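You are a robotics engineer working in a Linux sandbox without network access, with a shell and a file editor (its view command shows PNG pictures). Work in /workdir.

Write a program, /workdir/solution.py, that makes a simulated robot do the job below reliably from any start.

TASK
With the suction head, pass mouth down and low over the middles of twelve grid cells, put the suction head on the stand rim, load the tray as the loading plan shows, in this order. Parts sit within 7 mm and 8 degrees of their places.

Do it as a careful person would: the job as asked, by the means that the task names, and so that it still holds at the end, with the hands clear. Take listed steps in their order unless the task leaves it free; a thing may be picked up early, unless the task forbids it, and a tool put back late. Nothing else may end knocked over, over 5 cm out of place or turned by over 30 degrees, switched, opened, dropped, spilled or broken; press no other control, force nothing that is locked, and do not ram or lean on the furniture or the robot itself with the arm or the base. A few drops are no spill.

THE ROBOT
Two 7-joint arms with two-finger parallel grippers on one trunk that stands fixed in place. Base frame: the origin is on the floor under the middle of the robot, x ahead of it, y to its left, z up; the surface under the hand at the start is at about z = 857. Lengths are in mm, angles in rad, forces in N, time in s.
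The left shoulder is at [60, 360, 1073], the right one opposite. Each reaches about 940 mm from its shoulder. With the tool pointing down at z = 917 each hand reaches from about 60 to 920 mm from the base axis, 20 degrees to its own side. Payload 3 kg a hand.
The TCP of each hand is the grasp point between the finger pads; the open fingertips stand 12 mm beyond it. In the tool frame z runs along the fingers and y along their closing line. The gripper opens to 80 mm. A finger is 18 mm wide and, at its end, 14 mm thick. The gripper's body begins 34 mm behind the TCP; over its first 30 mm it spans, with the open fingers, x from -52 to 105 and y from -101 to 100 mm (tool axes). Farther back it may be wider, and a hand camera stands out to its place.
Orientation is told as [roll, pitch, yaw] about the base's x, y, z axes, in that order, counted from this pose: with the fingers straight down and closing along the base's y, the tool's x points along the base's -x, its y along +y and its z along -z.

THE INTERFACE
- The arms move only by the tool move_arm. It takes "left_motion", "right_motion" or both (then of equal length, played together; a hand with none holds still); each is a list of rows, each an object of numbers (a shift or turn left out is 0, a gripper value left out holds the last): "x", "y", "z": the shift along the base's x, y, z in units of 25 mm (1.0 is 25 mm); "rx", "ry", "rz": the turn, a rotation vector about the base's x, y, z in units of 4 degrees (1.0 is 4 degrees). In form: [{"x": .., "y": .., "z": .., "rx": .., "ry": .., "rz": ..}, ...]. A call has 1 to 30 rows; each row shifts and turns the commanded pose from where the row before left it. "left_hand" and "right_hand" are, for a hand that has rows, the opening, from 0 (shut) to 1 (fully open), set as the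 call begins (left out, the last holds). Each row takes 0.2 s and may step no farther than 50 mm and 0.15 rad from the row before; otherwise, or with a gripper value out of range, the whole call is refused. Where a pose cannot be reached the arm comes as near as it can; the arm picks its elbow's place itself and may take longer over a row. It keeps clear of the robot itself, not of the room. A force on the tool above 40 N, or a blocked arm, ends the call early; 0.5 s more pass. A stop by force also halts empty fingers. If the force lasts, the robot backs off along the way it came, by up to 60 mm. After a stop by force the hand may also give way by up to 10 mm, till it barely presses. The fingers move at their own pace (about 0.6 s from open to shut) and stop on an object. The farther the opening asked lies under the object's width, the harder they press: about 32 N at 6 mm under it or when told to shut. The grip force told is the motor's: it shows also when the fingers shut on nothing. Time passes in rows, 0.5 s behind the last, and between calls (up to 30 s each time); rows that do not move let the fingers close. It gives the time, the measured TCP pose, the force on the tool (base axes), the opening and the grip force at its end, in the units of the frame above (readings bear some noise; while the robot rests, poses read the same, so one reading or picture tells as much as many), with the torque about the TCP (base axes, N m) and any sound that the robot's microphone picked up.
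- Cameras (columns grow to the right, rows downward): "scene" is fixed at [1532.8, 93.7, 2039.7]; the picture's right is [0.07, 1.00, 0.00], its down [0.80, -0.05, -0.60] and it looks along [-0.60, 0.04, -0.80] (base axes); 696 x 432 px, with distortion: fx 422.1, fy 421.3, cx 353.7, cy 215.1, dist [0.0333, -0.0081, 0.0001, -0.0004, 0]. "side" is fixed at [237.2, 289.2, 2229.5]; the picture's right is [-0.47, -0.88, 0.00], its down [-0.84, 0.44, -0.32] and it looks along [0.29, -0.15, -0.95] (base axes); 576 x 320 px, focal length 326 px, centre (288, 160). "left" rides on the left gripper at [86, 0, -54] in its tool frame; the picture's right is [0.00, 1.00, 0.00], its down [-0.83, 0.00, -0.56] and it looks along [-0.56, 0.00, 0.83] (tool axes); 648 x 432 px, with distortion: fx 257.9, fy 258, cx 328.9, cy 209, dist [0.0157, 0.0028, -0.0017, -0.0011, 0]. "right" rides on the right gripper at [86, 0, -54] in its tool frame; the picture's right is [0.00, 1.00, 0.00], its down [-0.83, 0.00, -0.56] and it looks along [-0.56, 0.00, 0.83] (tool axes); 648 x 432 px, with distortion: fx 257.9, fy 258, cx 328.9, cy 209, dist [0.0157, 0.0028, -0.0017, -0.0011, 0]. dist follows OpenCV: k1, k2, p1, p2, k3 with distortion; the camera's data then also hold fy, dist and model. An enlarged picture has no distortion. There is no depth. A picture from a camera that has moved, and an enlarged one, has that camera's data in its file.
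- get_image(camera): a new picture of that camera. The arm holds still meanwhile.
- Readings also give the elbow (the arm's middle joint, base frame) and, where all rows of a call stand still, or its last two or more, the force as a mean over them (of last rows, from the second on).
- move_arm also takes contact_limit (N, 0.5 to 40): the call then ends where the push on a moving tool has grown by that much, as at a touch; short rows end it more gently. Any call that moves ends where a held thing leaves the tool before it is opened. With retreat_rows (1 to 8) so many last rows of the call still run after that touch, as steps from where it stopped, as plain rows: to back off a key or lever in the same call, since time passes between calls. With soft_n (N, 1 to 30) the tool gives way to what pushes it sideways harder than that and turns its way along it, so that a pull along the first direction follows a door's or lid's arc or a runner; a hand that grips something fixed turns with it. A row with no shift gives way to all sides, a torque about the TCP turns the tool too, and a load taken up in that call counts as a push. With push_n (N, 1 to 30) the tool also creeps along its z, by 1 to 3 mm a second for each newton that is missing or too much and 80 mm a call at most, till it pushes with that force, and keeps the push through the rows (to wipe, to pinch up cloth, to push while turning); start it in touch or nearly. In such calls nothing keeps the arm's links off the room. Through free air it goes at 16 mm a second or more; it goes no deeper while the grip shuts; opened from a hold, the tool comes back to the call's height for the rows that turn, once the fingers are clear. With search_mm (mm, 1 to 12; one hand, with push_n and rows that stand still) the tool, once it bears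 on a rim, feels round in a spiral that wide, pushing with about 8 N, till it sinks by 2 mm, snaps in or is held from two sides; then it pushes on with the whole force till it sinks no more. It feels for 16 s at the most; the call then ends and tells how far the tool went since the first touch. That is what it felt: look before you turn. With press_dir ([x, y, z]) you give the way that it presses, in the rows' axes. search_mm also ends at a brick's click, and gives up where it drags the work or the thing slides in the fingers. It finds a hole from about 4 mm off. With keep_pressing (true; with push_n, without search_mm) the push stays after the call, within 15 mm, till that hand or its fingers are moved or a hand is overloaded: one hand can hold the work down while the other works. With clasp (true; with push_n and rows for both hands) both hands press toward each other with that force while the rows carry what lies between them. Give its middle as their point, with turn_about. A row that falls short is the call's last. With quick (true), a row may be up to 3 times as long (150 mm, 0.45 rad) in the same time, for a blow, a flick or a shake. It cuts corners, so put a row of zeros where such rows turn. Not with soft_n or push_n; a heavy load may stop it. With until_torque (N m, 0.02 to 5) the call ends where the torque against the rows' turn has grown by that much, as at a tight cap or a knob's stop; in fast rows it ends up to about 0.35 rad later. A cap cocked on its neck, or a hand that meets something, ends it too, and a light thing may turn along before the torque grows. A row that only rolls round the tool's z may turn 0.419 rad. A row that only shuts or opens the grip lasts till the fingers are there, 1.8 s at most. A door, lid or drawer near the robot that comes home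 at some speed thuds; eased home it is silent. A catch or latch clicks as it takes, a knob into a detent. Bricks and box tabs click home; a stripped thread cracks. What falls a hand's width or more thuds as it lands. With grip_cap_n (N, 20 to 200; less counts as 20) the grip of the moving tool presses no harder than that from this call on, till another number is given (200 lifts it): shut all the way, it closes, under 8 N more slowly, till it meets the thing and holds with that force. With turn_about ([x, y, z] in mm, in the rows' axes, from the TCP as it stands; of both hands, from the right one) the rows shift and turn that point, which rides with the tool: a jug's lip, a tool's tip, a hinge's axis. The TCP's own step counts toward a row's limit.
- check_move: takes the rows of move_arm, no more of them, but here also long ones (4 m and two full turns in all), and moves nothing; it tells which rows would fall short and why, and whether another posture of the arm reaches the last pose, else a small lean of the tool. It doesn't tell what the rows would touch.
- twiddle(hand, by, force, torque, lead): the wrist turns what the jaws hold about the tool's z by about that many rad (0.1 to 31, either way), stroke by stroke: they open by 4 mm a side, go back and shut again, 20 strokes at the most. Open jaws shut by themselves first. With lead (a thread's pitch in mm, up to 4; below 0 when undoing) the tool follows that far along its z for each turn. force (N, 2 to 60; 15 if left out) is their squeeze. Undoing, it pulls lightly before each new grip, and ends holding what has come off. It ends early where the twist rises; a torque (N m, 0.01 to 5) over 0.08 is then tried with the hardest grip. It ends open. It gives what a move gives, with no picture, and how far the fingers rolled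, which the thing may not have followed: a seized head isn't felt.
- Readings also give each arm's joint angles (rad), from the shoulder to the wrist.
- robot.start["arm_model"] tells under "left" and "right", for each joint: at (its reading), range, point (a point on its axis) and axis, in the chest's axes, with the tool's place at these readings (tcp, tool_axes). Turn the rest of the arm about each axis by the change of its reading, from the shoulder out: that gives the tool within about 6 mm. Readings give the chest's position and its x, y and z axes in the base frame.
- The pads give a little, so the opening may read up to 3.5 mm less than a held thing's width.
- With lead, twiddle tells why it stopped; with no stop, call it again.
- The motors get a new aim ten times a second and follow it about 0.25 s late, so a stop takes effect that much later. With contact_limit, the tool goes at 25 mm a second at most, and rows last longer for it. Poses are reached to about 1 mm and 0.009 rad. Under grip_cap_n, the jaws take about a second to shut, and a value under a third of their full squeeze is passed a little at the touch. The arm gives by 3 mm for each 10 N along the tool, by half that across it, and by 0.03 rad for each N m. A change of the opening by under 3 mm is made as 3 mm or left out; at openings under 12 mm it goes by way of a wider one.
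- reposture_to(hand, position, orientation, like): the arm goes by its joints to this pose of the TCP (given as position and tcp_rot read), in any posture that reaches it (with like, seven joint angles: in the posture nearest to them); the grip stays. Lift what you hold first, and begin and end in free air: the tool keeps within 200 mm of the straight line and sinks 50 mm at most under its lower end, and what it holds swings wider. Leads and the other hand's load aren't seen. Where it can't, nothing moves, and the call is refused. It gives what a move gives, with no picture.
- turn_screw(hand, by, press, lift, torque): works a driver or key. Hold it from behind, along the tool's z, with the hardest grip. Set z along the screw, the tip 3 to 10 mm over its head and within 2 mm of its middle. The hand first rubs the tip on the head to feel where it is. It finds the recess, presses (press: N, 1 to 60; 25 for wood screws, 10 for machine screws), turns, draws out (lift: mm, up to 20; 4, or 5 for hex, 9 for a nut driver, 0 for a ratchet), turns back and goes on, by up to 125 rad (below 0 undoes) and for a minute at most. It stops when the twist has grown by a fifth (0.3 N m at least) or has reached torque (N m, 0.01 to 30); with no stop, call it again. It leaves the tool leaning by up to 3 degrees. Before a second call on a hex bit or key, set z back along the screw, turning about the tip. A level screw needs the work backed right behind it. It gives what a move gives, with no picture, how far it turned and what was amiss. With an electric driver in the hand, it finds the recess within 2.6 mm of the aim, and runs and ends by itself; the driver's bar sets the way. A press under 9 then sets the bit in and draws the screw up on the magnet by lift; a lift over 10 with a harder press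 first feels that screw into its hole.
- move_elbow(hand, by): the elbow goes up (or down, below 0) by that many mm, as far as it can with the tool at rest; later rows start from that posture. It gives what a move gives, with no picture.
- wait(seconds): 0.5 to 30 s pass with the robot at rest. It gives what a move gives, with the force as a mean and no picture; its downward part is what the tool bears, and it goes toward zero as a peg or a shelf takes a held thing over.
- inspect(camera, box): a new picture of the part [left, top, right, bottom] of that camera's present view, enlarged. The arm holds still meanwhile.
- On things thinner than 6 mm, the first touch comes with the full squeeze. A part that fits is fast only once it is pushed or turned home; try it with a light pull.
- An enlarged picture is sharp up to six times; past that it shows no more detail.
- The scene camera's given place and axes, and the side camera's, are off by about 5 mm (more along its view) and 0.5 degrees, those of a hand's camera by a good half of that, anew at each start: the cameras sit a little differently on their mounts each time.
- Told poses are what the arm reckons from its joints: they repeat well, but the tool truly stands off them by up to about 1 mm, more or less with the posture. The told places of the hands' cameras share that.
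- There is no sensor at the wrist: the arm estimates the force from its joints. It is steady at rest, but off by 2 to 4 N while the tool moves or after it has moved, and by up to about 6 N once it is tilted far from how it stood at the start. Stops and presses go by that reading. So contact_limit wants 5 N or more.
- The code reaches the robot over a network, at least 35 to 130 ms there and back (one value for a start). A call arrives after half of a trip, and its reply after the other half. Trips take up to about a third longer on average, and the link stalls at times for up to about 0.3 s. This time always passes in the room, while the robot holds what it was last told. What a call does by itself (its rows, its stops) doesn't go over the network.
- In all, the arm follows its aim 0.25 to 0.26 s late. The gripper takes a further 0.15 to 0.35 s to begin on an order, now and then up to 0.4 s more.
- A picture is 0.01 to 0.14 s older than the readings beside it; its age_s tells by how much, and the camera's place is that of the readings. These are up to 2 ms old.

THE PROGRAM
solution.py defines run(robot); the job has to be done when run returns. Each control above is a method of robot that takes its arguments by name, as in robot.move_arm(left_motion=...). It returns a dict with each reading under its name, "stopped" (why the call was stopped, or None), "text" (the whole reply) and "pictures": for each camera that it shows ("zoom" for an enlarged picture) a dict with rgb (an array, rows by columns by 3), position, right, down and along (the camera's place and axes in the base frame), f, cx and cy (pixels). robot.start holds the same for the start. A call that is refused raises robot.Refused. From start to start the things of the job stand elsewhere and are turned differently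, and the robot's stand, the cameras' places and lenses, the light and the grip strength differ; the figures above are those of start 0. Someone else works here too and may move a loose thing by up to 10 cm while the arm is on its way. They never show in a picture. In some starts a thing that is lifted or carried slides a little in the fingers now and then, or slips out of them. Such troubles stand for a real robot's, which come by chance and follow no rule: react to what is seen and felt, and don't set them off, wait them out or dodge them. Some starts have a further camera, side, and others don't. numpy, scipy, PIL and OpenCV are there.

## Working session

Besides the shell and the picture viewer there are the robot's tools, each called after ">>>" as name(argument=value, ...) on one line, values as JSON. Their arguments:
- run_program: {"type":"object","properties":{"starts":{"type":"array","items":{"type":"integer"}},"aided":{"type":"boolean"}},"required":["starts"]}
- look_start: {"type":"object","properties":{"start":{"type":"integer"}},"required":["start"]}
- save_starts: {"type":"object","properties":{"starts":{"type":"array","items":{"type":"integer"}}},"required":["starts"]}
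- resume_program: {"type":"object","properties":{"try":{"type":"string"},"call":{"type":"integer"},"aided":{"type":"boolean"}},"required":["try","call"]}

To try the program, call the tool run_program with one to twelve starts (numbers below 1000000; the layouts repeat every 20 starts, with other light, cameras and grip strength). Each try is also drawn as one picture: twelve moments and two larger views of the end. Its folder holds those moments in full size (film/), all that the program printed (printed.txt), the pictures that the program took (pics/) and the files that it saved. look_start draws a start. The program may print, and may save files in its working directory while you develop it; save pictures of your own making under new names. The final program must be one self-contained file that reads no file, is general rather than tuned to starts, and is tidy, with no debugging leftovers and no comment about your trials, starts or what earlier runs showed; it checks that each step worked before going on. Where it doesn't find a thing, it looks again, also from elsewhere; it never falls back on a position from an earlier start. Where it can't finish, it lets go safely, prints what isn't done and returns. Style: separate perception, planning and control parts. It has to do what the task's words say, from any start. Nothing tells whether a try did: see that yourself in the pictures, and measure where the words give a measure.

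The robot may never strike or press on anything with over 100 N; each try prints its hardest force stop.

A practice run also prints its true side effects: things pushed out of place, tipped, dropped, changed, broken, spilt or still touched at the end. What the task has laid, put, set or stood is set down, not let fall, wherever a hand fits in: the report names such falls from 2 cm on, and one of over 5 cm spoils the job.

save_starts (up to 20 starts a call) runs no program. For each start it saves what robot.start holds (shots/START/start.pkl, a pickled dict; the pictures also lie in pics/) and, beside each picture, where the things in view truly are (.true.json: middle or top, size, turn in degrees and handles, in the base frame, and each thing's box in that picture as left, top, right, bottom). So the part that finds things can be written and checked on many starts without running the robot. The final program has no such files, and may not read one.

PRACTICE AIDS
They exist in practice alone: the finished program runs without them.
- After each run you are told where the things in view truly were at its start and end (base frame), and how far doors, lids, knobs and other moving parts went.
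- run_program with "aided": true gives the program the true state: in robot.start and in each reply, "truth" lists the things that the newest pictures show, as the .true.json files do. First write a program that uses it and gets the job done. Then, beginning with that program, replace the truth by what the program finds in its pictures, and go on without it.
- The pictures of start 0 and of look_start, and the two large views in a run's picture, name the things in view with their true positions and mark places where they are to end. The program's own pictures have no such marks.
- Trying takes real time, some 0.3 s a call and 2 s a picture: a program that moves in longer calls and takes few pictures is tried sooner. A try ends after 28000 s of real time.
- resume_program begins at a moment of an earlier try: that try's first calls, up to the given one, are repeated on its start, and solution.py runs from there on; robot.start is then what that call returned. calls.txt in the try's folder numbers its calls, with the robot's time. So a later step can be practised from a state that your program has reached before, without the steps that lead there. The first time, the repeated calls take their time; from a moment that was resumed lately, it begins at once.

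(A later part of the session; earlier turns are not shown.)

View /workdir/v/a.png

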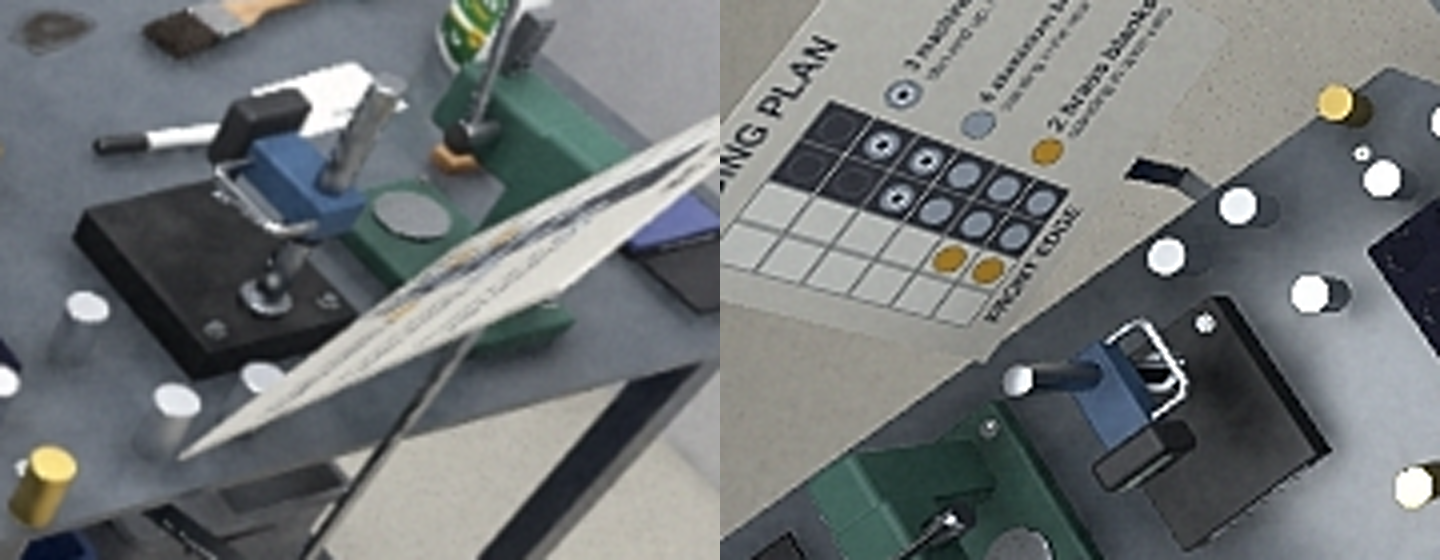

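```bash
cd /workdir && wc -l src/*.py && cat src/a_base.py src/b_station.py src/c_view.py
```

```text
   91 src/a_base.py
  181 src/b_station.py
  161 src/c_view.py
  113 src/d_tray.py
  247 src/e_parts.py
   54 src/f_plan.py
  177 src/g_motion.py
  194 src/h_transfer.py
  115 src/i_arm.py
  486 src/j_job.py
 1819 total
"""Sweeps a cell grid with a suction head, then loads the tray after its plan.

Lengths are in mm and angles in rad, in the robot's base frame unless said otherwise.
"""
from collections import Counter
from contextlib import suppress
from dataclasses import dataclass, replace
from itertools import product

import cv2
import numpy as np
from scipy import ndimage, sparse
from scipy.sparse.csgraph import dijkstra
from scipy.spatial.transform import Rotation

UP = np.array([0.0, 0.0, 1.0])


class Trouble(Exception):
    """A step could not be done."""


# =============================================================================
# Geometry
# =============================================================================

def vec(*values):
    return np.array(values, float)


def length(v):
    return np.linalg.norm(v, axis=-1)


def unit(v):
    return v / np.maximum(length(v), 1e-9)[..., None]


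def dot(a, b):
    return (a * b).sum(-1)


def turn(rotvec):
    return Rotation.from_rotvec(rotvec).as_matrix()


def level(azimuth):
    """The horizontal unit vector with this bearing."""
    return np.stack([np.cos(azimuth), np.sin(azimuth), np.zeros_like(azimuth)], -1)


def bearing(v):
    return np.arctan2(v[..., 1], v[..., 0])


def crosswise(axes):
    """Two unit vectors square to each axis and to each other."""
    first = unit(np.cross(axes, vec(0.62, 0.45, 0.64)))
    return first, np.cross(axes, first)


def lattice(*axes):
    """All combinations of the given values, one in each row."""
    return np.stack(np.meshgrid(*axes, indexing="ij"), -1).reshape(-1, len(axes)).astype(float)


def at_height(point, z):
    return vec(point[0], point[1], z)


def tool_axes(azimuth, tilt):
    """Axes (columns) of a tool that leans by tilt towards azimuth, its camera on that side."""
    azimuth, tilt = np.broadcast_arrays(np.asarray(azimuth, float), np.asarray(tilt, float))
    ahead, cos, sin = level(azimuth), np.cos(tilt)[..., None], np.sin(tilt)[..., None]
    return np.stack([cos * ahead + sin * UP, np.cross(ahead, UP), sin * ahead - cos * UP], -1)


@dataclass
class Pose:
    """A tool pose with a level closing line. The azimuth runs on past a full turn."""
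    point: np.ndarray
    azimuth: float
    tilt: float

    @property
    def axes(self):
        return tool_axes(self.azimuth, self.tilt)

    def shifted(self, by):
        return replace(self, point=self.point + by)

# =============================================================================
# What is known beforehand: the gripper, the parts, the tray and its station
# =============================================================================

# One finger in the tool frame, y counted from the face of its pad.
FINGER_PIECES = (lattice((-10, 10), (-1, 15.5), (-7, 11.5)),
                 np.r_[lattice((-10, 10), (7, 17), (-5,)), lattice((-12, 12), (11, 28), (-25,))],
                 lattice((-12, 12), (2, 28), (-25, -38)))
PAD_EDGES = np.array([[(8.55, 9.55, -3), (8.55, 9.4, 8)], [(6, 8.1, -5.4), (-6, 8.1, -5.4)],
                      [(8.55, 3, 10.1), (8.55, 8.5, 10.1)], [(-8.5, 3, -5.4), (-8.5, 7, -5.4)]])
FULL_GAP = 80.0


@dataclass(frozen=True)
class Shape:
    """A turned thing. Profile and rings (its sharp edges) are (radius, height over its foot)."""
    profile: tuple
    rings: tuple
    grip_width: float
    grip_depth: float
    reversible: bool = False

    @property
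    def height(self):
        return self.profile[-1][1]

    @property
    def radius(self):
        return max(radius for radius, _ in self.profile)


BLANK = Shape(profile=((17.5, 0), (17.5, 59), (16.9, 60)), rings=((17.5, 0.6), (17.2, 59.6)),
              grip_width=35, grip_depth=2, reversible=True)
BUSH = Shape(profile=((17.5, 0), (17.5, 35.8), (13, 39.5), (13, 57), (12.4, 58)),
             rings=((17.5, 0.6), (17.5, 24.3), (17.5, 35.8), (13.1, 39.7), (12.8, 57.4), (6, 58.3)),
             grip_width=26, grip_depth=1)
HEAD = Shape(profile=((27.5, 0), (28, 4), (22, 15), (14.8, 27), (13.1, 38), (13.5, 49.2), (28.3, 49.3),
                      (28.3, 59), (28.1, 60)),
             rings=((27.9, 1.5), (28.3, 49.3), (28.2, 59.6), (6.1, 64.6)), grip_width=56.5, grip_depth=3)
SHAPES = {"aluminium blank": BLANK, "brass blank": BLANK, "bush": BUSH, "ringed bush": BUSH,
          "suction head": HEAD}


@dataclass(eq=False)
class Part:
    kind: str
    top: np.ndarray
    axis: np.ndarray

    @property
    def shape(self):
        return SHAPES[self.kind]

    @property
    def foot(self):
        return self.top - self.shape.height * self.axis

    @property
    def middle(self):
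        return (self.top + self.foot) / 2

    @property
    def lean(self):
        return np.arccos(np.clip(self.axis[2], -1, 1))

    @property
    def bottom(self):
        return min(self.top[2], self.foot[2]) - self.shape.radius * np.sin(self.lean)

    def in_tool(self, point, axes):
        return Part(self.kind, (self.top - point) @ axes, self.axis @ axes)

    def in_room(self, point, axes):
        return Part(self.kind, point + axes @ self.top, axes @ self.axis)

    def move_to(self, other):
        self.top, self.axis = other.top, other.axis


# The station is drawn in the tray's frame: origin on top of the grid's middle, x away from
# the robot. Cells are (row from the front edge, column from the left).
CELLS = [(row, column) for row in range(6) for column in range(4)]
NEST_CELLS = [cell for cell in CELLS if cell[1] >= 2]
CELL_PITCH, CELL_HALF = vec(65.84, 64.39), vec(28.7, 28.5)
HOLE_PITCH, HOLE_RADIUS = vec(67.45, 65.0), 18.6
FLOOR, NEST, PLATE, RAIL, RIM, BENCH, CARRIER = -45.0, -35.0, -7.0, 6.0, 20.0, 30.0, 43.0      # heights
# Areas are (x from, x to, y from, y to); boxes add (z from, z to).
GRID_AREA = (-224, 224, -145, 147)
PLATE_AREA = (-305, 280, -205, 205)                                    # round the grid
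WELL_AREA = (-335, 330, -228, 228)                                     # between the rims
STAND_AREA = (-335, 400, -315, 315)
RIM_AREAS = ((-335, 400, -315, -230), (-335, 400, 230, 315))
BENCH_AREAS = ((-560, -335, -1000, 1000), (-560, 0, 315, 1000), (0, 110, 365, 1000),
               (-560, -228, -1000, -315), (-560, 115, -1000, -600))
CARRIER_AREAS = ((-260, 0, 340, 530), (-330, -60, -810, -610))
HOME_AREAS = {BLANK: (-440, 130, 290, 700), BUSH: (-540, 10, -820, -540), HEAD: (-270, 130, -330, -110)}
STATION_AREA = (-560, 260, -900, 900)
SPARE_AREA = (-470, -385, -520, 260)                                   # bare bench
LEVELS = ([(BENCH + 1, area) for area in BENCH_AREAS] + [(RIM, area) for area in RIM_AREAS]
          + [(CARRIER, area) for area in CARRIER_AREAS]
          + [(1, WELL_AREA), (PLATE - 1, WELL_AREA), (NEST, GRID_AREA), (FLOOR, GRID_AREA)])
HEAD_REST = vec(48, -273, RIM)
PLAN_BOARD = vec(215, 700, 235)
FURNITURE = np.array([(-215, 15, 635, 815, 0, 75),                     # gauge: base
                      (-170, 25, 638, 790, 125, 245),                  # gauge: dial and handle
                      (-70, 5, 680, 760, 0, 335),                      # gauge: column
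                      (130, 330, 430, 940, 90, 420),                   # plan board
                      (-88, 85, -940, -712, 0, 108),                   # deburrer
                      (-28, 90, -712, -600, 0, 66),                    # socket and cable
                      (10, 75, -680, -625, 0, 88),                     # plug
                      (-395, -150, -990, -800, 0, 58)], float)         # scale


def inside(points, area, margin=0.0):
    x, y = points[..., 0], points[..., 1]
    return ((x > area[0] + margin) & (x < area[1] - margin)
            & (y > area[2] + margin) & (y < area[3] - margin))


def overlap(a, b):
    return max(a[0], b[0]), min(a[1], b[1]), max(a[2], b[2]), min(a[3], b[3])


def widened(area, margin):
    return np.add(area[:4], (-margin, margin, -margin, margin))


@dataclass
class Tray:
    """Where the grid is, and how far its two loose nest plates sit off their places."""
    centre: np.ndarray
    yaw: float
    nests: np.ndarray

    @classmethod
    def from_numbers(cls, numbers):
        return cls(numbers[:3], numbers[3] / 1000, numbers[4:8].reshape(2, 2))

    @property
    def numbers(self):
        return np.r_[self.centre, self.yaw * 1000, self.nests.ravel()]

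    @property
    def axes(self):
        return turn(self.yaw * UP)

    def world(self, points):
        return self.centre + points @ self.axes.T

    def local(self, points):
        return (points - self.centre) @ self.axes

    def middles(self, cells):
        rows, columns = np.array(cells).T
        return self.world(np.c_[np.c_[rows - 2.5, 1.5 - columns] * CELL_PITCH, 0 * rows])

    def holes(self, cells):
        rows, columns = np.array(cells).T
        plates = np.c_[3 * (rows // 3) - 1.5, 0 * rows - 1] * CELL_PITCH + self.nests[rows // 3]
        within = np.c_[rows % 3 - 1, 2.5 - columns] * HOLE_PITCH
        return self.world(np.c_[plates + within, 0 * rows + FLOOR])

    def seat(self, cell):
        """Where the foot of a part belongs in this cell."""
        return self.holes([cell])[0] if cell in NEST_CELLS else self.middles([cell])[0] + FLOOR * UP

    def open_above(self, points, margin):
        """Whether the grid has an opening over these points."""
        local = self.local(points)[..., :2]
        off = (local % CELL_PITCH) - CELL_PITCH / 2
        return (abs(off) < CELL_HALF - margin).all(-1) & (abs(local) < CELL_PITCH * (3, 2)).all(-1)

    def hides(self, points, eye):
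        """Whether the grid or its nests may be in the way from the eye to these points."""
        depth = self.centre[2] - points[..., 2]
        if depth.max() <= 0:
            return depth > 0
        sight = eye - points
        at_grid = points + sight * (depth / sight[..., 2])[..., None]
        below = (depth > 0) & inside(self.local(at_grid), GRID_AREA)
        return below & ((depth > 2 - NEST) | ~self.open_above(at_grid, 0))
# =============================================================================
# Perception: pictures and their edges
# =============================================================================

CAMERA_POINT = vec(86, 0, -53.5)                      # the hand camera in the tool frame
CAMERA_AXES = np.array([[0, 1, 0], [-0.8268, 0, -0.5625], [-0.5625, 0, 0.8268]]).T


def sample(image, pixels, interpolation=cv2.INTER_LINEAR):
    """The image's values at any array of pixel positions; zero outside it."""
    flat = pixels.reshape(-1, 2).astype(np.float32)
    padded = np.pad(flat, ((0, -len(flat) % 512), (0, 0))).reshape(-1, 512, 2)
    values = cv2.remap(image, padded, None, interpolation).reshape(-1, *image.shape[2:])
    return values[:len(flat)].reshape(pixels.shape[:-1] + image.shape[2:])


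def blurred(image, sigma):
    return cv2.GaussianBlur(image, (0, 0), sigma)


def slopes(image):
    return [cv2.Scharr(image, -1, *way, scale=1 / 32) for way in ((1, 0), (0, 1))]


class Camera:
    """A hand camera at one moment: its lens, its place, and the tool that it rides on."""

    def __init__(self, picture, error):
        self.focal = vec(picture["f"], picture.get("fy", picture["f"]))
        self.centre = vec(picture["cx"], picture["cy"]) - 0.5
        self.dist = picture.get("dist", (0, 0, 0, 0, 0))
        told = np.array([picture[k] for k in ("right", "down", "along")], float).T
        self.told = Rotation.from_matrix(told).as_matrix(), vec(*picture["position"])
        self.tool_axes = self.told[0] @ CAMERA_AXES.T
        self.tool_point = self.told[1] - self.tool_axes @ CAMERA_POINT
        self.mount(error)

    def mount(self, error):
        """Corrects the told place by a turn (mrad) and a shift, both in the camera's axes."""
        self.axes = self.told[0] @ turn(error[:3] / 1000)
        self.origin = self.told[1] + self.told[0] @ error[3:]

    def project(self, points):
        local = (points - self.origin) @ self.axes
        x, y = np.clip(np.moveaxis(local[..., :2] / np.maximum(local[..., 2:], 1e-3), -1, 0), -3, 3)
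        k1, k2, p1, p2, k3 = self.dist
        r2 = x * x + y * y
        radial = 1 + r2 * (k1 + r2 * (k2 + r2 * k3))
        bent = np.stack([x * radial + 2 * p1 * x * y + p2 * (r2 + 2 * x * x),
                         y * radial + 2 * p2 * x * y + p1 * (r2 + 2 * y * y)], -1)
        return np.where(local[..., 2:] > 10, bent * self.focal + self.centre, -1e4)

    def from_tool(self, points):
        return self.tool_point + points @ self.tool_axes.T


class View(Camera):
    """A picture with its edges, and a mask of where the hand does not hide the scene."""

    def __init__(self, picture, error, gap, tray=None):
        super().__init__(picture, error)
        self.gap, self.tray = gap, tray
        self.rgb = np.asarray(picture["rgb"], np.float32)
        fine = blurred(self.rgb, 0.9)
        self.slopes = slopes(fine)
        du, dv = slopes(fine - blurred(self.rgb, 3.0))
        energy = dot(du, du) + dot(dv, dv)
        self.noise = np.sqrt(np.percentile(energy, 30)) + 0.05
        scale = np.maximum(energy, 1.3 * blurred(energy, 2.0)) + (2.5 * self.noise) ** 2
        # The edges' direction as a doubled angle, of about unit length on a crisp edge.
        self.grains = {0: np.dstack([dot(du, du) - dot(dv, dv), 2 * dot(du, dv)]) / scale[..., None]}
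        self.mask_hand()

    def mask_hand(self):
        self.clear = np.zeros(self.rgb.shape[:2], np.float32)
        self.clear[4:-4, 4:-4] = 1
        for side in (-1, 1):
            for piece in FINGER_PIECES:
                self.hide(self.from_tool((piece + vec(0, self.gap / 2, 0)) * vec(1, side, 1)))
        self.hide(self.from_tool(lattice((-30, 32), (-60, 60), (-35, -40))))

    def hide(self, points):
        hull = cv2.convexHull(self.project(points).round().astype(np.int32))
        cv2.fillConvexPoly(self.clear, hull, 0.0)

    def hide_part(self, part):
        corners = lattice((-1, 1), (-1, 1), (0, 1)) * vec(part.shape.radius, part.shape.radius, part.shape.height)
        self.hide(part.foot + corners @ np.array([*crosswise(part.axis), part.axis]))

    def sees(self, points):
        return sample(self.clear, self.project(points)) > 0.5

    def trace(self, points, tangents):
        """The pixels of points on a line, and the line's normals in the picture."""
        pixels = self.project(points)
        along = unit(self.project(points + tangents) - pixels)
        return pixels, along[..., ::-1] * vec(1, -1)

    def grain(self, slack):
        """The edges' directions, smeared by about this many pixels."""
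        slack = round(2 * slack) / 2
        if slack not in self.grains:
            self.grains[slack] = blurred(self.grains[0], slack) * float(np.hypot(1, slack))
        return self.grains[slack]

    def support(self, points, tangents, slack=0.0):
        """How well (0 to 1) the picture shows an edge at each point, whether the point is in
        view, and the edge's direction as a complex number of doubled angle."""
        pixels, normals = self.trace(points, tangents)
        c, s = np.moveaxis(sample(self.grain(slack), pixels), -1, 0)
        direction = (normals[..., 0] + 1j * normals[..., 1]) ** 2
        agreement = c * direction.real + s * direction.imag
        return np.clip(2 * agreement - np.hypot(c, s), 0, 1), sample(self.clear, pixels) > 0.5, direction

    def find_edges(self, points, tangents, reach, polarity=0):
        """Looks across a line for its edge, within reach (mm). With polarity 1, only for one
        that is brighter to the left of the line. Gives pixels, normals and weights."""
        pixels, normals = self.trace(points, tangents)
        span = 1.0 + reach * self.focal[0] / length(points - self.origin)
        steps = np.linspace(-1, 1, 41)
        probes = pixels[:, None] + normals[:, None] * (span[:, None] * steps)[..., None]
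        du, dv = (sample(slope, probes, cv2.INTER_CUBIC) for slope in self.slopes)
        u, v = normals[:, None, :1], normals[:, None, 1:]
        across, along = du * u + dv * v, du * v - dv * u
        strength = polarity * across.sum(-1) / np.sqrt(3) if polarity else length(across)
        peak = (strength >= np.roll(strength, 1, 1)) & (strength >= np.roll(strength, -1, 1))
        peak &= (strength > 2.5 * length(along)) & (abs(steps) < 1)
        worth = np.where(peak, np.maximum(strength - 2 * self.noise, 0), 0)
        best = (np.sqrt(worth) * (1 - 0.6 * steps ** 2)).argmax(1)
        rows = np.arange(len(points))
        return probes[rows, best], normals, worth[rows, best] / (worth[rows, best] + 3 * self.noise)


def fit_edges(model, guess, prior, spread, reaches):
    """Adjusts a model's numbers till its lines lie on the pictures' edges.

    model(numbers) lists (view, points, tangents, usable, polarity); prior and spread tell
    what is known of the numbers beforehand. Gives the numbers, and for each entry of the
    list the share of its usable points that found their edge.
    """
    numbers, spread = np.array(guess, float), np.asarray(spread, float)
    for reach in reaches:
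        lines = model(numbers)
        found = [view.find_edges(points, tangents, reach, polarity) for view, points, tangents, _, polarity in lines]
        pixels, normals, weights = (np.concatenate(part) for part in zip(*found))
        weights = weights * np.concatenate([line[3] for line in lines])

        def offsets(entries):
            return dot(np.concatenate([view.project(points) for view, points, *_ in entries]) - pixels, normals)

        base = offsets(lines)
        gains = np.stack([(offsets(model(numbers + 0.01 * probe)) - base) / 0.01 for probe in np.diag(spread)], 1)
        change = np.zeros(len(numbers))
        for tolerance in np.geomspace(1 + reach, 0.4 + reach / 4, 6):
            trust = (weights / 0.7) ** 2 / (1 + ((base + gains @ change) / tolerance) ** 2) ** 1.5
            change = -np.linalg.solve(gains.T @ (trust[:, None] * gains) + np.eye(len(numbers)),
                                      gains.T @ (trust * base) + (numbers - prior) / spread)
        numbers = numbers + change * spread
    fitting = np.split((weights > 0.2) & (abs(base + gains @ change) < 1.2), np.cumsum([len(f[0]) for f in found]))
    return numbers, [fits.sum() / max(line[3].sum(), 1) for fits, line in zip(fitting, lines)]
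```

```bash
cd /workdir && cat src/d_tray.py src/e_parts.py
```

```text
# =============================================================================
# Perception: the cameras' mounts and the tray
# =============================================================================

MOUNT_SPREAD = vec(6, 6, 6, 3, 3, 4)


def pad_lines(view):
    """Points and tangents on the finger pads' edges."""
    ends = np.concatenate([(PAD_EDGES + vec(0, view.gap / 2, 0)) * vec(1, side, 1) for side in (1, -1)])
    points = np.linspace(ends[:, 0], ends[:, 1], 10, axis=1).reshape(-1, 3)
    tangents = np.repeat(unit(ends[:, 1] - ends[:, 0]), 10, 0)
    return view.from_tool(points), tangents @ view.tool_axes.T


def rough_mount(view):
    """The camera's shift on its mount, from where it sees its own fingers."""
    points, tangents = pad_lines(view)
    across = np.arange(-8, 8.1, 0.7)
    shifts = lattice(across, across, np.arange(-12, 12.1, 1.5))
    support = view.support(points - (shifts @ view.axes.T)[:, None], tangents, slack=1.0)[0]
    return np.r_[0, 0, 0, shifts[support.mean(1).argmax()]]


def floor_map(view, xs, ys, z, image):
    """The image laid out on a level plane, zero where the view does not show it."""
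    pixels = view.project(lattice(xs, ys, (z,))).reshape(len(xs), len(ys), 2)
    return sample(image, pixels) * sample(view.clear, pixels)


def rough_trays(views, step=4.0):
    """Likely trays, the best first: bright bars over dark plates with bright holes."""
    xs, ys = np.arange(300, 1300, step), np.arange(-700, 700, step)
    near = lattice(np.arange(-60, 61) * step, np.arange(-60, 61) * step, (0,)).reshape(121, 121, 3)
    darkness = []
    for view in views:
        grey = blurred(view.rgb.mean(-1), 0.7)
        darkness.append(np.clip(1.6 - grey / (0.4 * np.median(grey)), 0, 1).astype(np.float32))
    found = []
    for z in np.arange(780.0, 901, 15):
        upper, lower = (sum(floor_map(view, xs, ys, height, dark - 0.3) for view, dark in zip(views, darkness))
                        for height in (z, z + NEST - 4))
        for yaw in np.radians(np.arange(-9, 10, 3)):
            tray = Tray(np.zeros(3), yaw, np.zeros((2, 2)))
            local = tray.local(near)
            plates = inside(local, (-197, 197, -126, -2))
            bars = inside(local, (-205, 205, -135, 5)) & ~tray.open_above(near, -1)
            holes = length(near[:, :, None, :2] - tray.holes(NEST_CELLS)[:, :2]).min(-1) < 15
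            around = inside(local, (-220, 220, -150, 120)) & ~inside(local, (-202, 202, -131, 3))
            score = sum(cv2.filter2D(plane, -1, kernel.astype(np.float32), borderType=cv2.BORDER_CONSTANT)
                        for plane, kernel in ((upper, 0.3 * plates - 1.3 * bars),
                                              (lower, 1.0 * plates - 2.5 * holes - 0.5 * around)))
            i, j = np.unravel_index(score.argmax(), score.shape)
            found.append((score[i, j], replace(tray, centre=vec(xs[i], ys[j], z))))
    return [tray for _, tray in sorted(found, key=lambda pair: -pair[0])]


def tray_lines(view, tray, filled=()):
    """The edges of the bars over the nests and of the nests' empty holes, for fit_edges."""
    normals = np.repeat(level(np.arange(4) * np.pi / 2), 5, 0)
    tangents = np.cross(UP, normals)
    square = normals * np.r_[CELL_HALF, 0] + tangents * np.tile(np.linspace(-20, 20, 5), 4)[:, None]
    bars = (tray.middles(NEST_CELLS)[:, None] + square @ tray.axes.T).reshape(-1, 3)
    to_bar = np.tile(normals @ tray.axes.T, (len(NEST_CELLS), 1))
    sight = view.origin - bars
    bars_seen = (dot(sight, to_bar) > -0.15 * sight[:, 2]) & view.sees(bars)

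    outward = np.tile(level(np.arange(24) * np.pi / 12), (len(NEST_CELLS), 1))
    holes = np.repeat(tray.holes(NEST_CELLS), 24, 0) + HOLE_RADIUS * outward
    near_side = dot(view.origin - holes, outward) > 0          # there the upper edge hides the lower
    holes = holes + np.outer(near_side, (NEST - 2 - FLOOR) * UP)
    sight = view.origin - holes
    at_grid = holes + sight * (tray.centre[2] - holes[:, 2:]) / sight[:, 2:]
    empty = np.repeat([cell not in filled for cell in NEST_CELLS], 24)
    holes_seen = empty & tray.open_above(at_grid, 2) & view.sees(holes) & (unit(sight)[:, 2] > 0.7)
    return [(view, bars, np.cross(to_bar, UP), bars_seen, 1),
            (view, holes, np.cross(UP, outward), holes_seen, 1)]


def measure_tray(views, tray, filled=(), spread=(3, 3, 1, 4, 1, 1, 1, 1), reaches=(3, 1.5, 1)):
    """The tray as these views show it, and the share of its edges that were found."""
    def model(numbers):
        return [line for view in views for line in tray_lines(view, Tray.from_numbers(numbers), filled)]

    numbers, shares = fit_edges(model, tray.numbers, tray.numbers, spread, reaches)
    return Tray.from_numbers(numbers), np.mean(shares)


def find_tray(views):
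    fits = [measure_tray(views, tray, spread=(20, 20, 20, 50, 1, 1, 1, 1), reaches=(8, 5, 3, 1.5))
            for tray in rough_trays(views)[:3]]
    tray, share = max(fits, key=lambda pair: pair[1])
    return tray if share > 0.45 else None


def calibrate(views, mount, tray):
    """Fits one camera's mount and the tray to views of the tray and of the fingers.
    Each view may be off a little on its own, as the arm's told pose is."""
    def model(numbers):
        lines = []
        for view, slip in zip(views, numbers[14:].reshape(-1, 3)):
            view.mount(numbers[:6])
            lines.append((view, *pad_lines(view), np.ones(80, bool), 0))
            lines += tray_lines(view, Tray.from_numbers(numbers[6:14] + np.r_[slip, np.zeros(5)]))
        return lines

    slips = np.zeros(3 * len(views))
    spread = np.r_[MOUNT_SPREAD, 10, 10, 10, 30, 2, 2, 2, 2, slips + 0.3]
    numbers, shares = fit_edges(model, np.r_[mount, tray.numbers, slips],
                                np.r_[np.zeros(6), tray.numbers, slips], spread, (3, 2, 1, 0.7))
    pads, bars, holes = np.reshape(shares, (-1, 3)).mean(0)
    return (numbers[:6], Tray.from_numbers(numbers[6:14])) if min(pads, bars, holes) > 0.5 else None

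# =============================================================================
# Perception: parts
# =============================================================================

LIKELY, SURE, CERTAIN = 0.2, 0.27, 0.42     # grades of an outline's score


def ring(radius, height):
    """Points and tangents of a circle about the z axis."""
    outward = level(np.linspace(0, 2 * np.pi, max(10, int(1.6 * radius)), endpoint=False))
    return radius * outward + height * UP, np.cross(UP, outward)


def outline(shape, tops, axes, view):
    """Points and tangents of the edges of a shape at many places, and which face the view."""
    frames = np.stack([*crosswise(axes), axes], 1)
    feet = tops - shape.height * axes
    eyes = (frames @ (view.origin - feet)[..., None])[..., 0]
    rings = [np.concatenate(part) for part in zip(*(ring(*r) for r in shape.rings))]
    points, tangents = ([np.broadcast_to(part, (len(tops), *part.shape))] for part in rings)
    seen = [np.ones(points[0].shape[:2], bool)]
    for (r0, h0), (r1, h1) in zip(shape.profile, shape.profile[1:]):
        if h1 - h0 < 6:
            continue
        slope = (r1 - r0) / (h1 - h0)
        heights = np.linspace(h0 + 2, h1 - 2, int((h1 - h0) / 4.5))[:, None]
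        grazing = (r0 + (eyes[:, 2] - h0) * slope) / (length(eyes[:, :2]) + 1e-6)
        for side in (1, -1):
            outward = level(bearing(eyes) + side * np.arccos(np.clip(grazing, -0.9, 0.9)))[:, None]
            points.append((r0 + (heights - h0) * slope) * outward + heights * UP)
            tangents.append(np.broadcast_to(UP + slope * outward, points[-1].shape))
            seen.append(np.broadcast_to(abs(grazing[:, None]) < 0.8, points[-1].shape[:2]))
    points, tangents, seen = (np.concatenate(part, 1) for part in (points, tangents, seen))
    to_eye = unit(eyes[:, None] - points)
    radii, heights = np.transpose(shape.profile)
    for distance in (2, 6, 14, 28, 45):
        probe = points + distance * to_eye
        seen &= np.hypot(probe[..., 0], probe[..., 1]) > np.interp(probe[..., 2], heights, radii, 0, 0) - 0.3
    for radius, height in shape.rings:                       # no edge counts twice
        distance = (height - points[..., 2]) / (to_eye[..., 2] + 1e-9)
        probe = points + distance[..., None] * to_eye
        seen &= (distance < 1.5) | (abs(np.hypot(probe[..., 0], probe[..., 1]) - radius) > 1.1)
    points = feet[:, None] + points @ frames
    if view.tray:
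        seen &= ~view.tray.hides(points, view.origin)
    return points, tangents @ frames, seen


def evidence(views, shape, tops, axes, slack):
    """For a shape at many places: the edge support beyond chance, and the points in view.
    A fallen part's sides may match any long edge, so what runs all one way does not count."""
    fallen = abs(axes[:, 2]).mean() < 0.94
    sums = np.zeros((2, len(tops)))
    for view in views:
        for first in range(0, len(tops), 1000):
            some = slice(first, first + 1000)
            points, tangents, seen = outline(shape, tops[some], axes[some], view)
            support, in_view, direction = view.support(points, tangents, slack)
            weights = np.array([support - 0.1, np.ones_like(support)]) * seen * in_view
            sums[:, some] += weights.sum(-1) - fallen * abs((weights * direction).sum(-1))
    return sums


def scores(views, parts):
    """How much of each outline the views show: 0 by chance, some 0.5 for a true one."""
    total, count = evidence(views, parts[0].shape, np.array([part.top for part in parts]),
                            np.array([part.axis for part in parts]), 0.5)
    return total / (count + 12)


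def nudge(views, part, shift, lean, slack=1.0):
    """The best fit among scattered places round a part's, closing in round by round."""
    scatter = np.random.default_rng(0).normal(size=(5, 300, 6))
    scatter[:, 0] = 0
    for draws, width in zip(scatter, (1, 1, 0.7, 0.45, 0.25)):
        tops = part.top + draws[:, :3] * width * shift
        axes = unit(part.axis + draws[:, 3:] * width * lean)
        best = evidence(views, part.shape, tops, axes, slack * width ** 0.5)[0].argmax()
        part = Part(part.kind, tops[best], axes[best])
    return part


def measure_part(views, part, prior=None, shift=(5, 5, 5), lean=0.1, reaches=(2.5, 1.5, 1)):
    """Lays the part's outline on the edges near it; shift and lean tell how sure the prior is."""
    prior = prior or part
    ways = np.array(crosswise(prior.axis))

    def part_of(numbers):
        return Part(part.kind, numbers[:3], unit(prior.axis + numbers[3:] @ ways))

    def model(numbers):
        guess, lines = part_of(numbers), []
        for view in views:
            points, tangents, seen = (a[0] for a in outline(part.shape, guess.top[None], guess.axis[None], view))
            lines.append((view, points, tangents, seen & view.sees(points), 0))
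        return lines

    start = np.r_[part.top, ways @ part.axis / max(part.axis @ prior.axis, 0.3)]
    numbers, _ = fit_edges(model, start, np.r_[prior.top, 0, 0], np.r_[shift, lean, lean], reaches)
    return part_of(numbers)


def peaks(table, count, size):
    """Flat indices of a table's highest local maxima."""
    tops = np.flatnonzero(table == ndimage.maximum_filter(table, size))
    return tops[np.argsort(-table.flat[tops])[:count]]


def find_standing(views, kind, tray, area, floor, count, step=2.0):
    """Things of this kind's shape that stand at this height in this area, as (score, part)."""
    shape = SHAPES[kind]
    xs, ys = np.arange(*area[:2], step), np.arange(*area[2:], step)
    tops = tray.world(lattice(xs, ys, (floor + shape.height,)))
    rings = [ring(radius, height - shape.height) for radius, height in shape.rings if height > shape.height - 3]
    points, tangents = (np.concatenate(part) for part in zip(*rings))
    total, weight = 0.0, 0.5
    for view in views:
        shown, strength = view.sees(tops), np.zeros(len(tops))
        for some in np.array_split(np.flatnonzero(shown), shown.sum() // 8000 + 1):
            if len(some):
                support, in_view, _ = view.support(tops[some, None] + points, tangents, slack=0.8)
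                strength[some] = (support * in_view).sum(1) / (in_view.sum(1) + 3)
        total = total + ndimage.maximum_filter(strength.reshape(len(xs), len(ys)), 3)
        weight = weight + shown.reshape(len(xs), len(ys))
    guesses = [Part(kind, top, UP) for top in tops[peaks(blurred(total / weight, 1.0), count, 11)]]
    return confirmed(views, guesses, vec(1.2, 1.2, 1.5), 0.07)


def find_leaning(views, kind, tray, area, floor, count, lean, step=6.0):
    """Things of this kind's shape that lean so far, or lie, at this height, as (score, part)."""
    shape = SHAPES[kind]
    xs, ys = np.arange(*area[:2], step), np.arange(*area[2:], step)
    middles = tray.world(lattice(xs, ys, (floor + shape.radius * np.sin(lean) + shape.height / 2 * np.cos(lean),)))
    ways = np.linspace(0, 2 * np.pi, int(20 * np.sin(lean) + 0.5), endpoint=False)
    ways = ways[ways < np.pi] if shape.reversible and lean > 1.5 else ways
    axes = np.sin(lean) * level(ways) + np.cos(lean) * UP
    totals = np.array([evidence(views, shape, middles + axis * shape.height / 2, np.tile(axis, (len(middles), 1)), 2.5)[0]
                       for axis in axes])
    guesses = [Part(kind, middles[k] + axes[way] * shape.height / 2, axes[way])
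               for k in peaks(totals.max(0).reshape(len(xs), len(ys)), count, 3)
               for way in np.argsort(-totals[:, k])[:2]]
    return confirmed(views, guesses, vec(2.5, 2.5, 3), 0.1)


def confirmed(views, guesses, shift, lean):
    """The guesses fitted to the views, as (score, part)."""
    fits = []
    for guess in guesses:
        near = [view for view in views if view.sees(np.array([guess.top, guess.foot])).any()]
        if near:
            part = measure_part(near, nudge(near, guess, shift, lean), guess, 3 * shift, 2 * lean)
            if part.lean < 0.06:
                part = measure_part(near, replace(part, axis=UP), lean=1e-3)
            fits.append((scores(near, [part])[0], part))
    return fits


def remeasure(views, part):
    """The part as several views show it, as (score, part)."""
    fits = confirmed(views, [part], vec(1.5, 1.5, 2), 0.07)
    return fits[0] if fits else (0, part)


def surface_colours(views, part, radius, heights):
    """Colours, with the light's cast taken out, on the sides of the part that face the cameras."""
    colours = []
    for view in views:
        sight = view.origin - part.top
        facing = unit(sight - (sight @ part.axis) * part.axis)
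        if view.sees(np.array([part.top, part.foot])).any():
            angles = np.linspace(-0.8, 0.8, 7)[:, None]
            around = np.cos(angles) * facing + np.sin(angles) * np.cross(part.axis, facing)
            points = part.foot + heights[:, None, None] * part.axis + radius * around
            grey = np.median(view.rgb[::4, ::4] / (view.rgb[::4, ::4].mean(-1, keepdims=True) + 1), (0, 1))
            colours.append(sample(view.rgb, view.project(points)) / grey)
    return np.reshape(colours, (-1, len(heights), 7, 3))


def yellowness(views, part):
    red, _, blue = surface_colours(views, part, 17.5, np.arange(25.0, 60, 5)).reshape(-1, 3).T
    return np.median((red - blue) / (red + blue + 10))


def redness(views, part):
    red, green, blue = np.moveaxis(surface_colours(views, part, 13, np.arange(42.0, 57)), -1, 0)
    return np.median((red - green) / (red + green + 10), -1).max()


def kind_by_colour(views, part):
    if part.shape is BLANK:
        return "brass blank" if yellowness(views, part) > 0.13 else "aluminium blank"
    if part.shape is BUSH:
        return "ringed bush" if redness(views, part) > 0.09 else "bush"
    return part.kind


def apart(part, others):
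    return all(length(part.middle - other.middle) > 33 for other in others)


def find_parts(views, kind, tray, area, lean, known):
    """What may be things of this kind's shape and about this lean in an area, other than
    the known ones, as (score, part), the best first."""
    fits, found = [], []
    for floor, ground_area in LEVELS:
        patch = overlap(area, widened(ground_area, 12))
        size = (patch[1] - patch[0]) * (patch[3] - patch[2])
        if patch[1] - patch[0] > 12 and patch[3] - patch[2] > 12:
            count = 3 + int(size / 30000) + sum(inside(tray.local(part.top), patch) for part in known)
            near = (find_leaning(views, kind, tray, patch, floor, count, lean) if lean
                    else find_standing(views, kind, tray, patch, floor, 2 * count))
            fits += [(merit, part) for merit, part in near if abs(part.lean - lean) < 0.35]
    for merit, part in sorted(fits, key=lambda pair: -pair[0]):
        free = apart(part, known + [other for _, other in found])
        if merit > LIKELY and free and not any(inside(tray.local(part.middle), box) for box in FURNITURE):
            found.append((merit, replace(part, kind=kind_by_colour(views, part))))
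    return found


def refind(view, part, shift=2.0):
    """The part as one view shows it close to where it is thought to be, or None. One view
    tells heights and leans poorly, so these are kept unless others fit clearly better."""
    spread = vec(2 * shift, 2 * shift, 0.3)
    fits = [measure_part([view], part, part, spread, 0.012),
            measure_part([view], nudge([view], part, spread / 2, 0.005), part, spread, 0.012),
            measure_part([view], nudge([view], part, spread / 2, 0.06), part, spread * (1, 1, 3), 0.1)]
    merits = scores([view], fits)
    best = (merits * (1, 0.9, 0.75)).argmax()
    return fits[best] if merits[best] > SURE else None


def refind_held(view, held):
    """The part in the fingers, in the room; it may have slid down or swung on the pads."""
    guess = held.in_room(view.tool_point, view.tool_axes)
    swings = (-0.1, 0, 0.1) if guess.lean < 0.3 else np.arange(-1.2, 1.21, 0.06)
    moved = [held.in_room(view.tool_point - slide * UP, view.tool_axes @ turn(vec(0, swing, 0)))
             for slide, swing in lattice(np.arange(-2, 13, 2), swings)]
    starts = [guess] + [moved[k] for k in np.argsort(-scores([view], moved))[:4]]
    fits = [measure_part([view], start, start, (1.5, 1.5, 0.3), 0.012) for start in starts]
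    merits = scores([view], fits)
    best = 1 + merits[1:].argmax()
    return fits[best] if merits[best] > max(1.4 * merits[0], SURE + 0.05) else fits[0] if merits[0] > LIKELY else guess


def in_plain_view(view, part):
    points, _, seen = outline(part.shape, part.top[None], part.axis[None], view)
    return view.sees(points[seen]).mean() > 0.85 and unit(view.origin - part.top)[2] > 0.6
```

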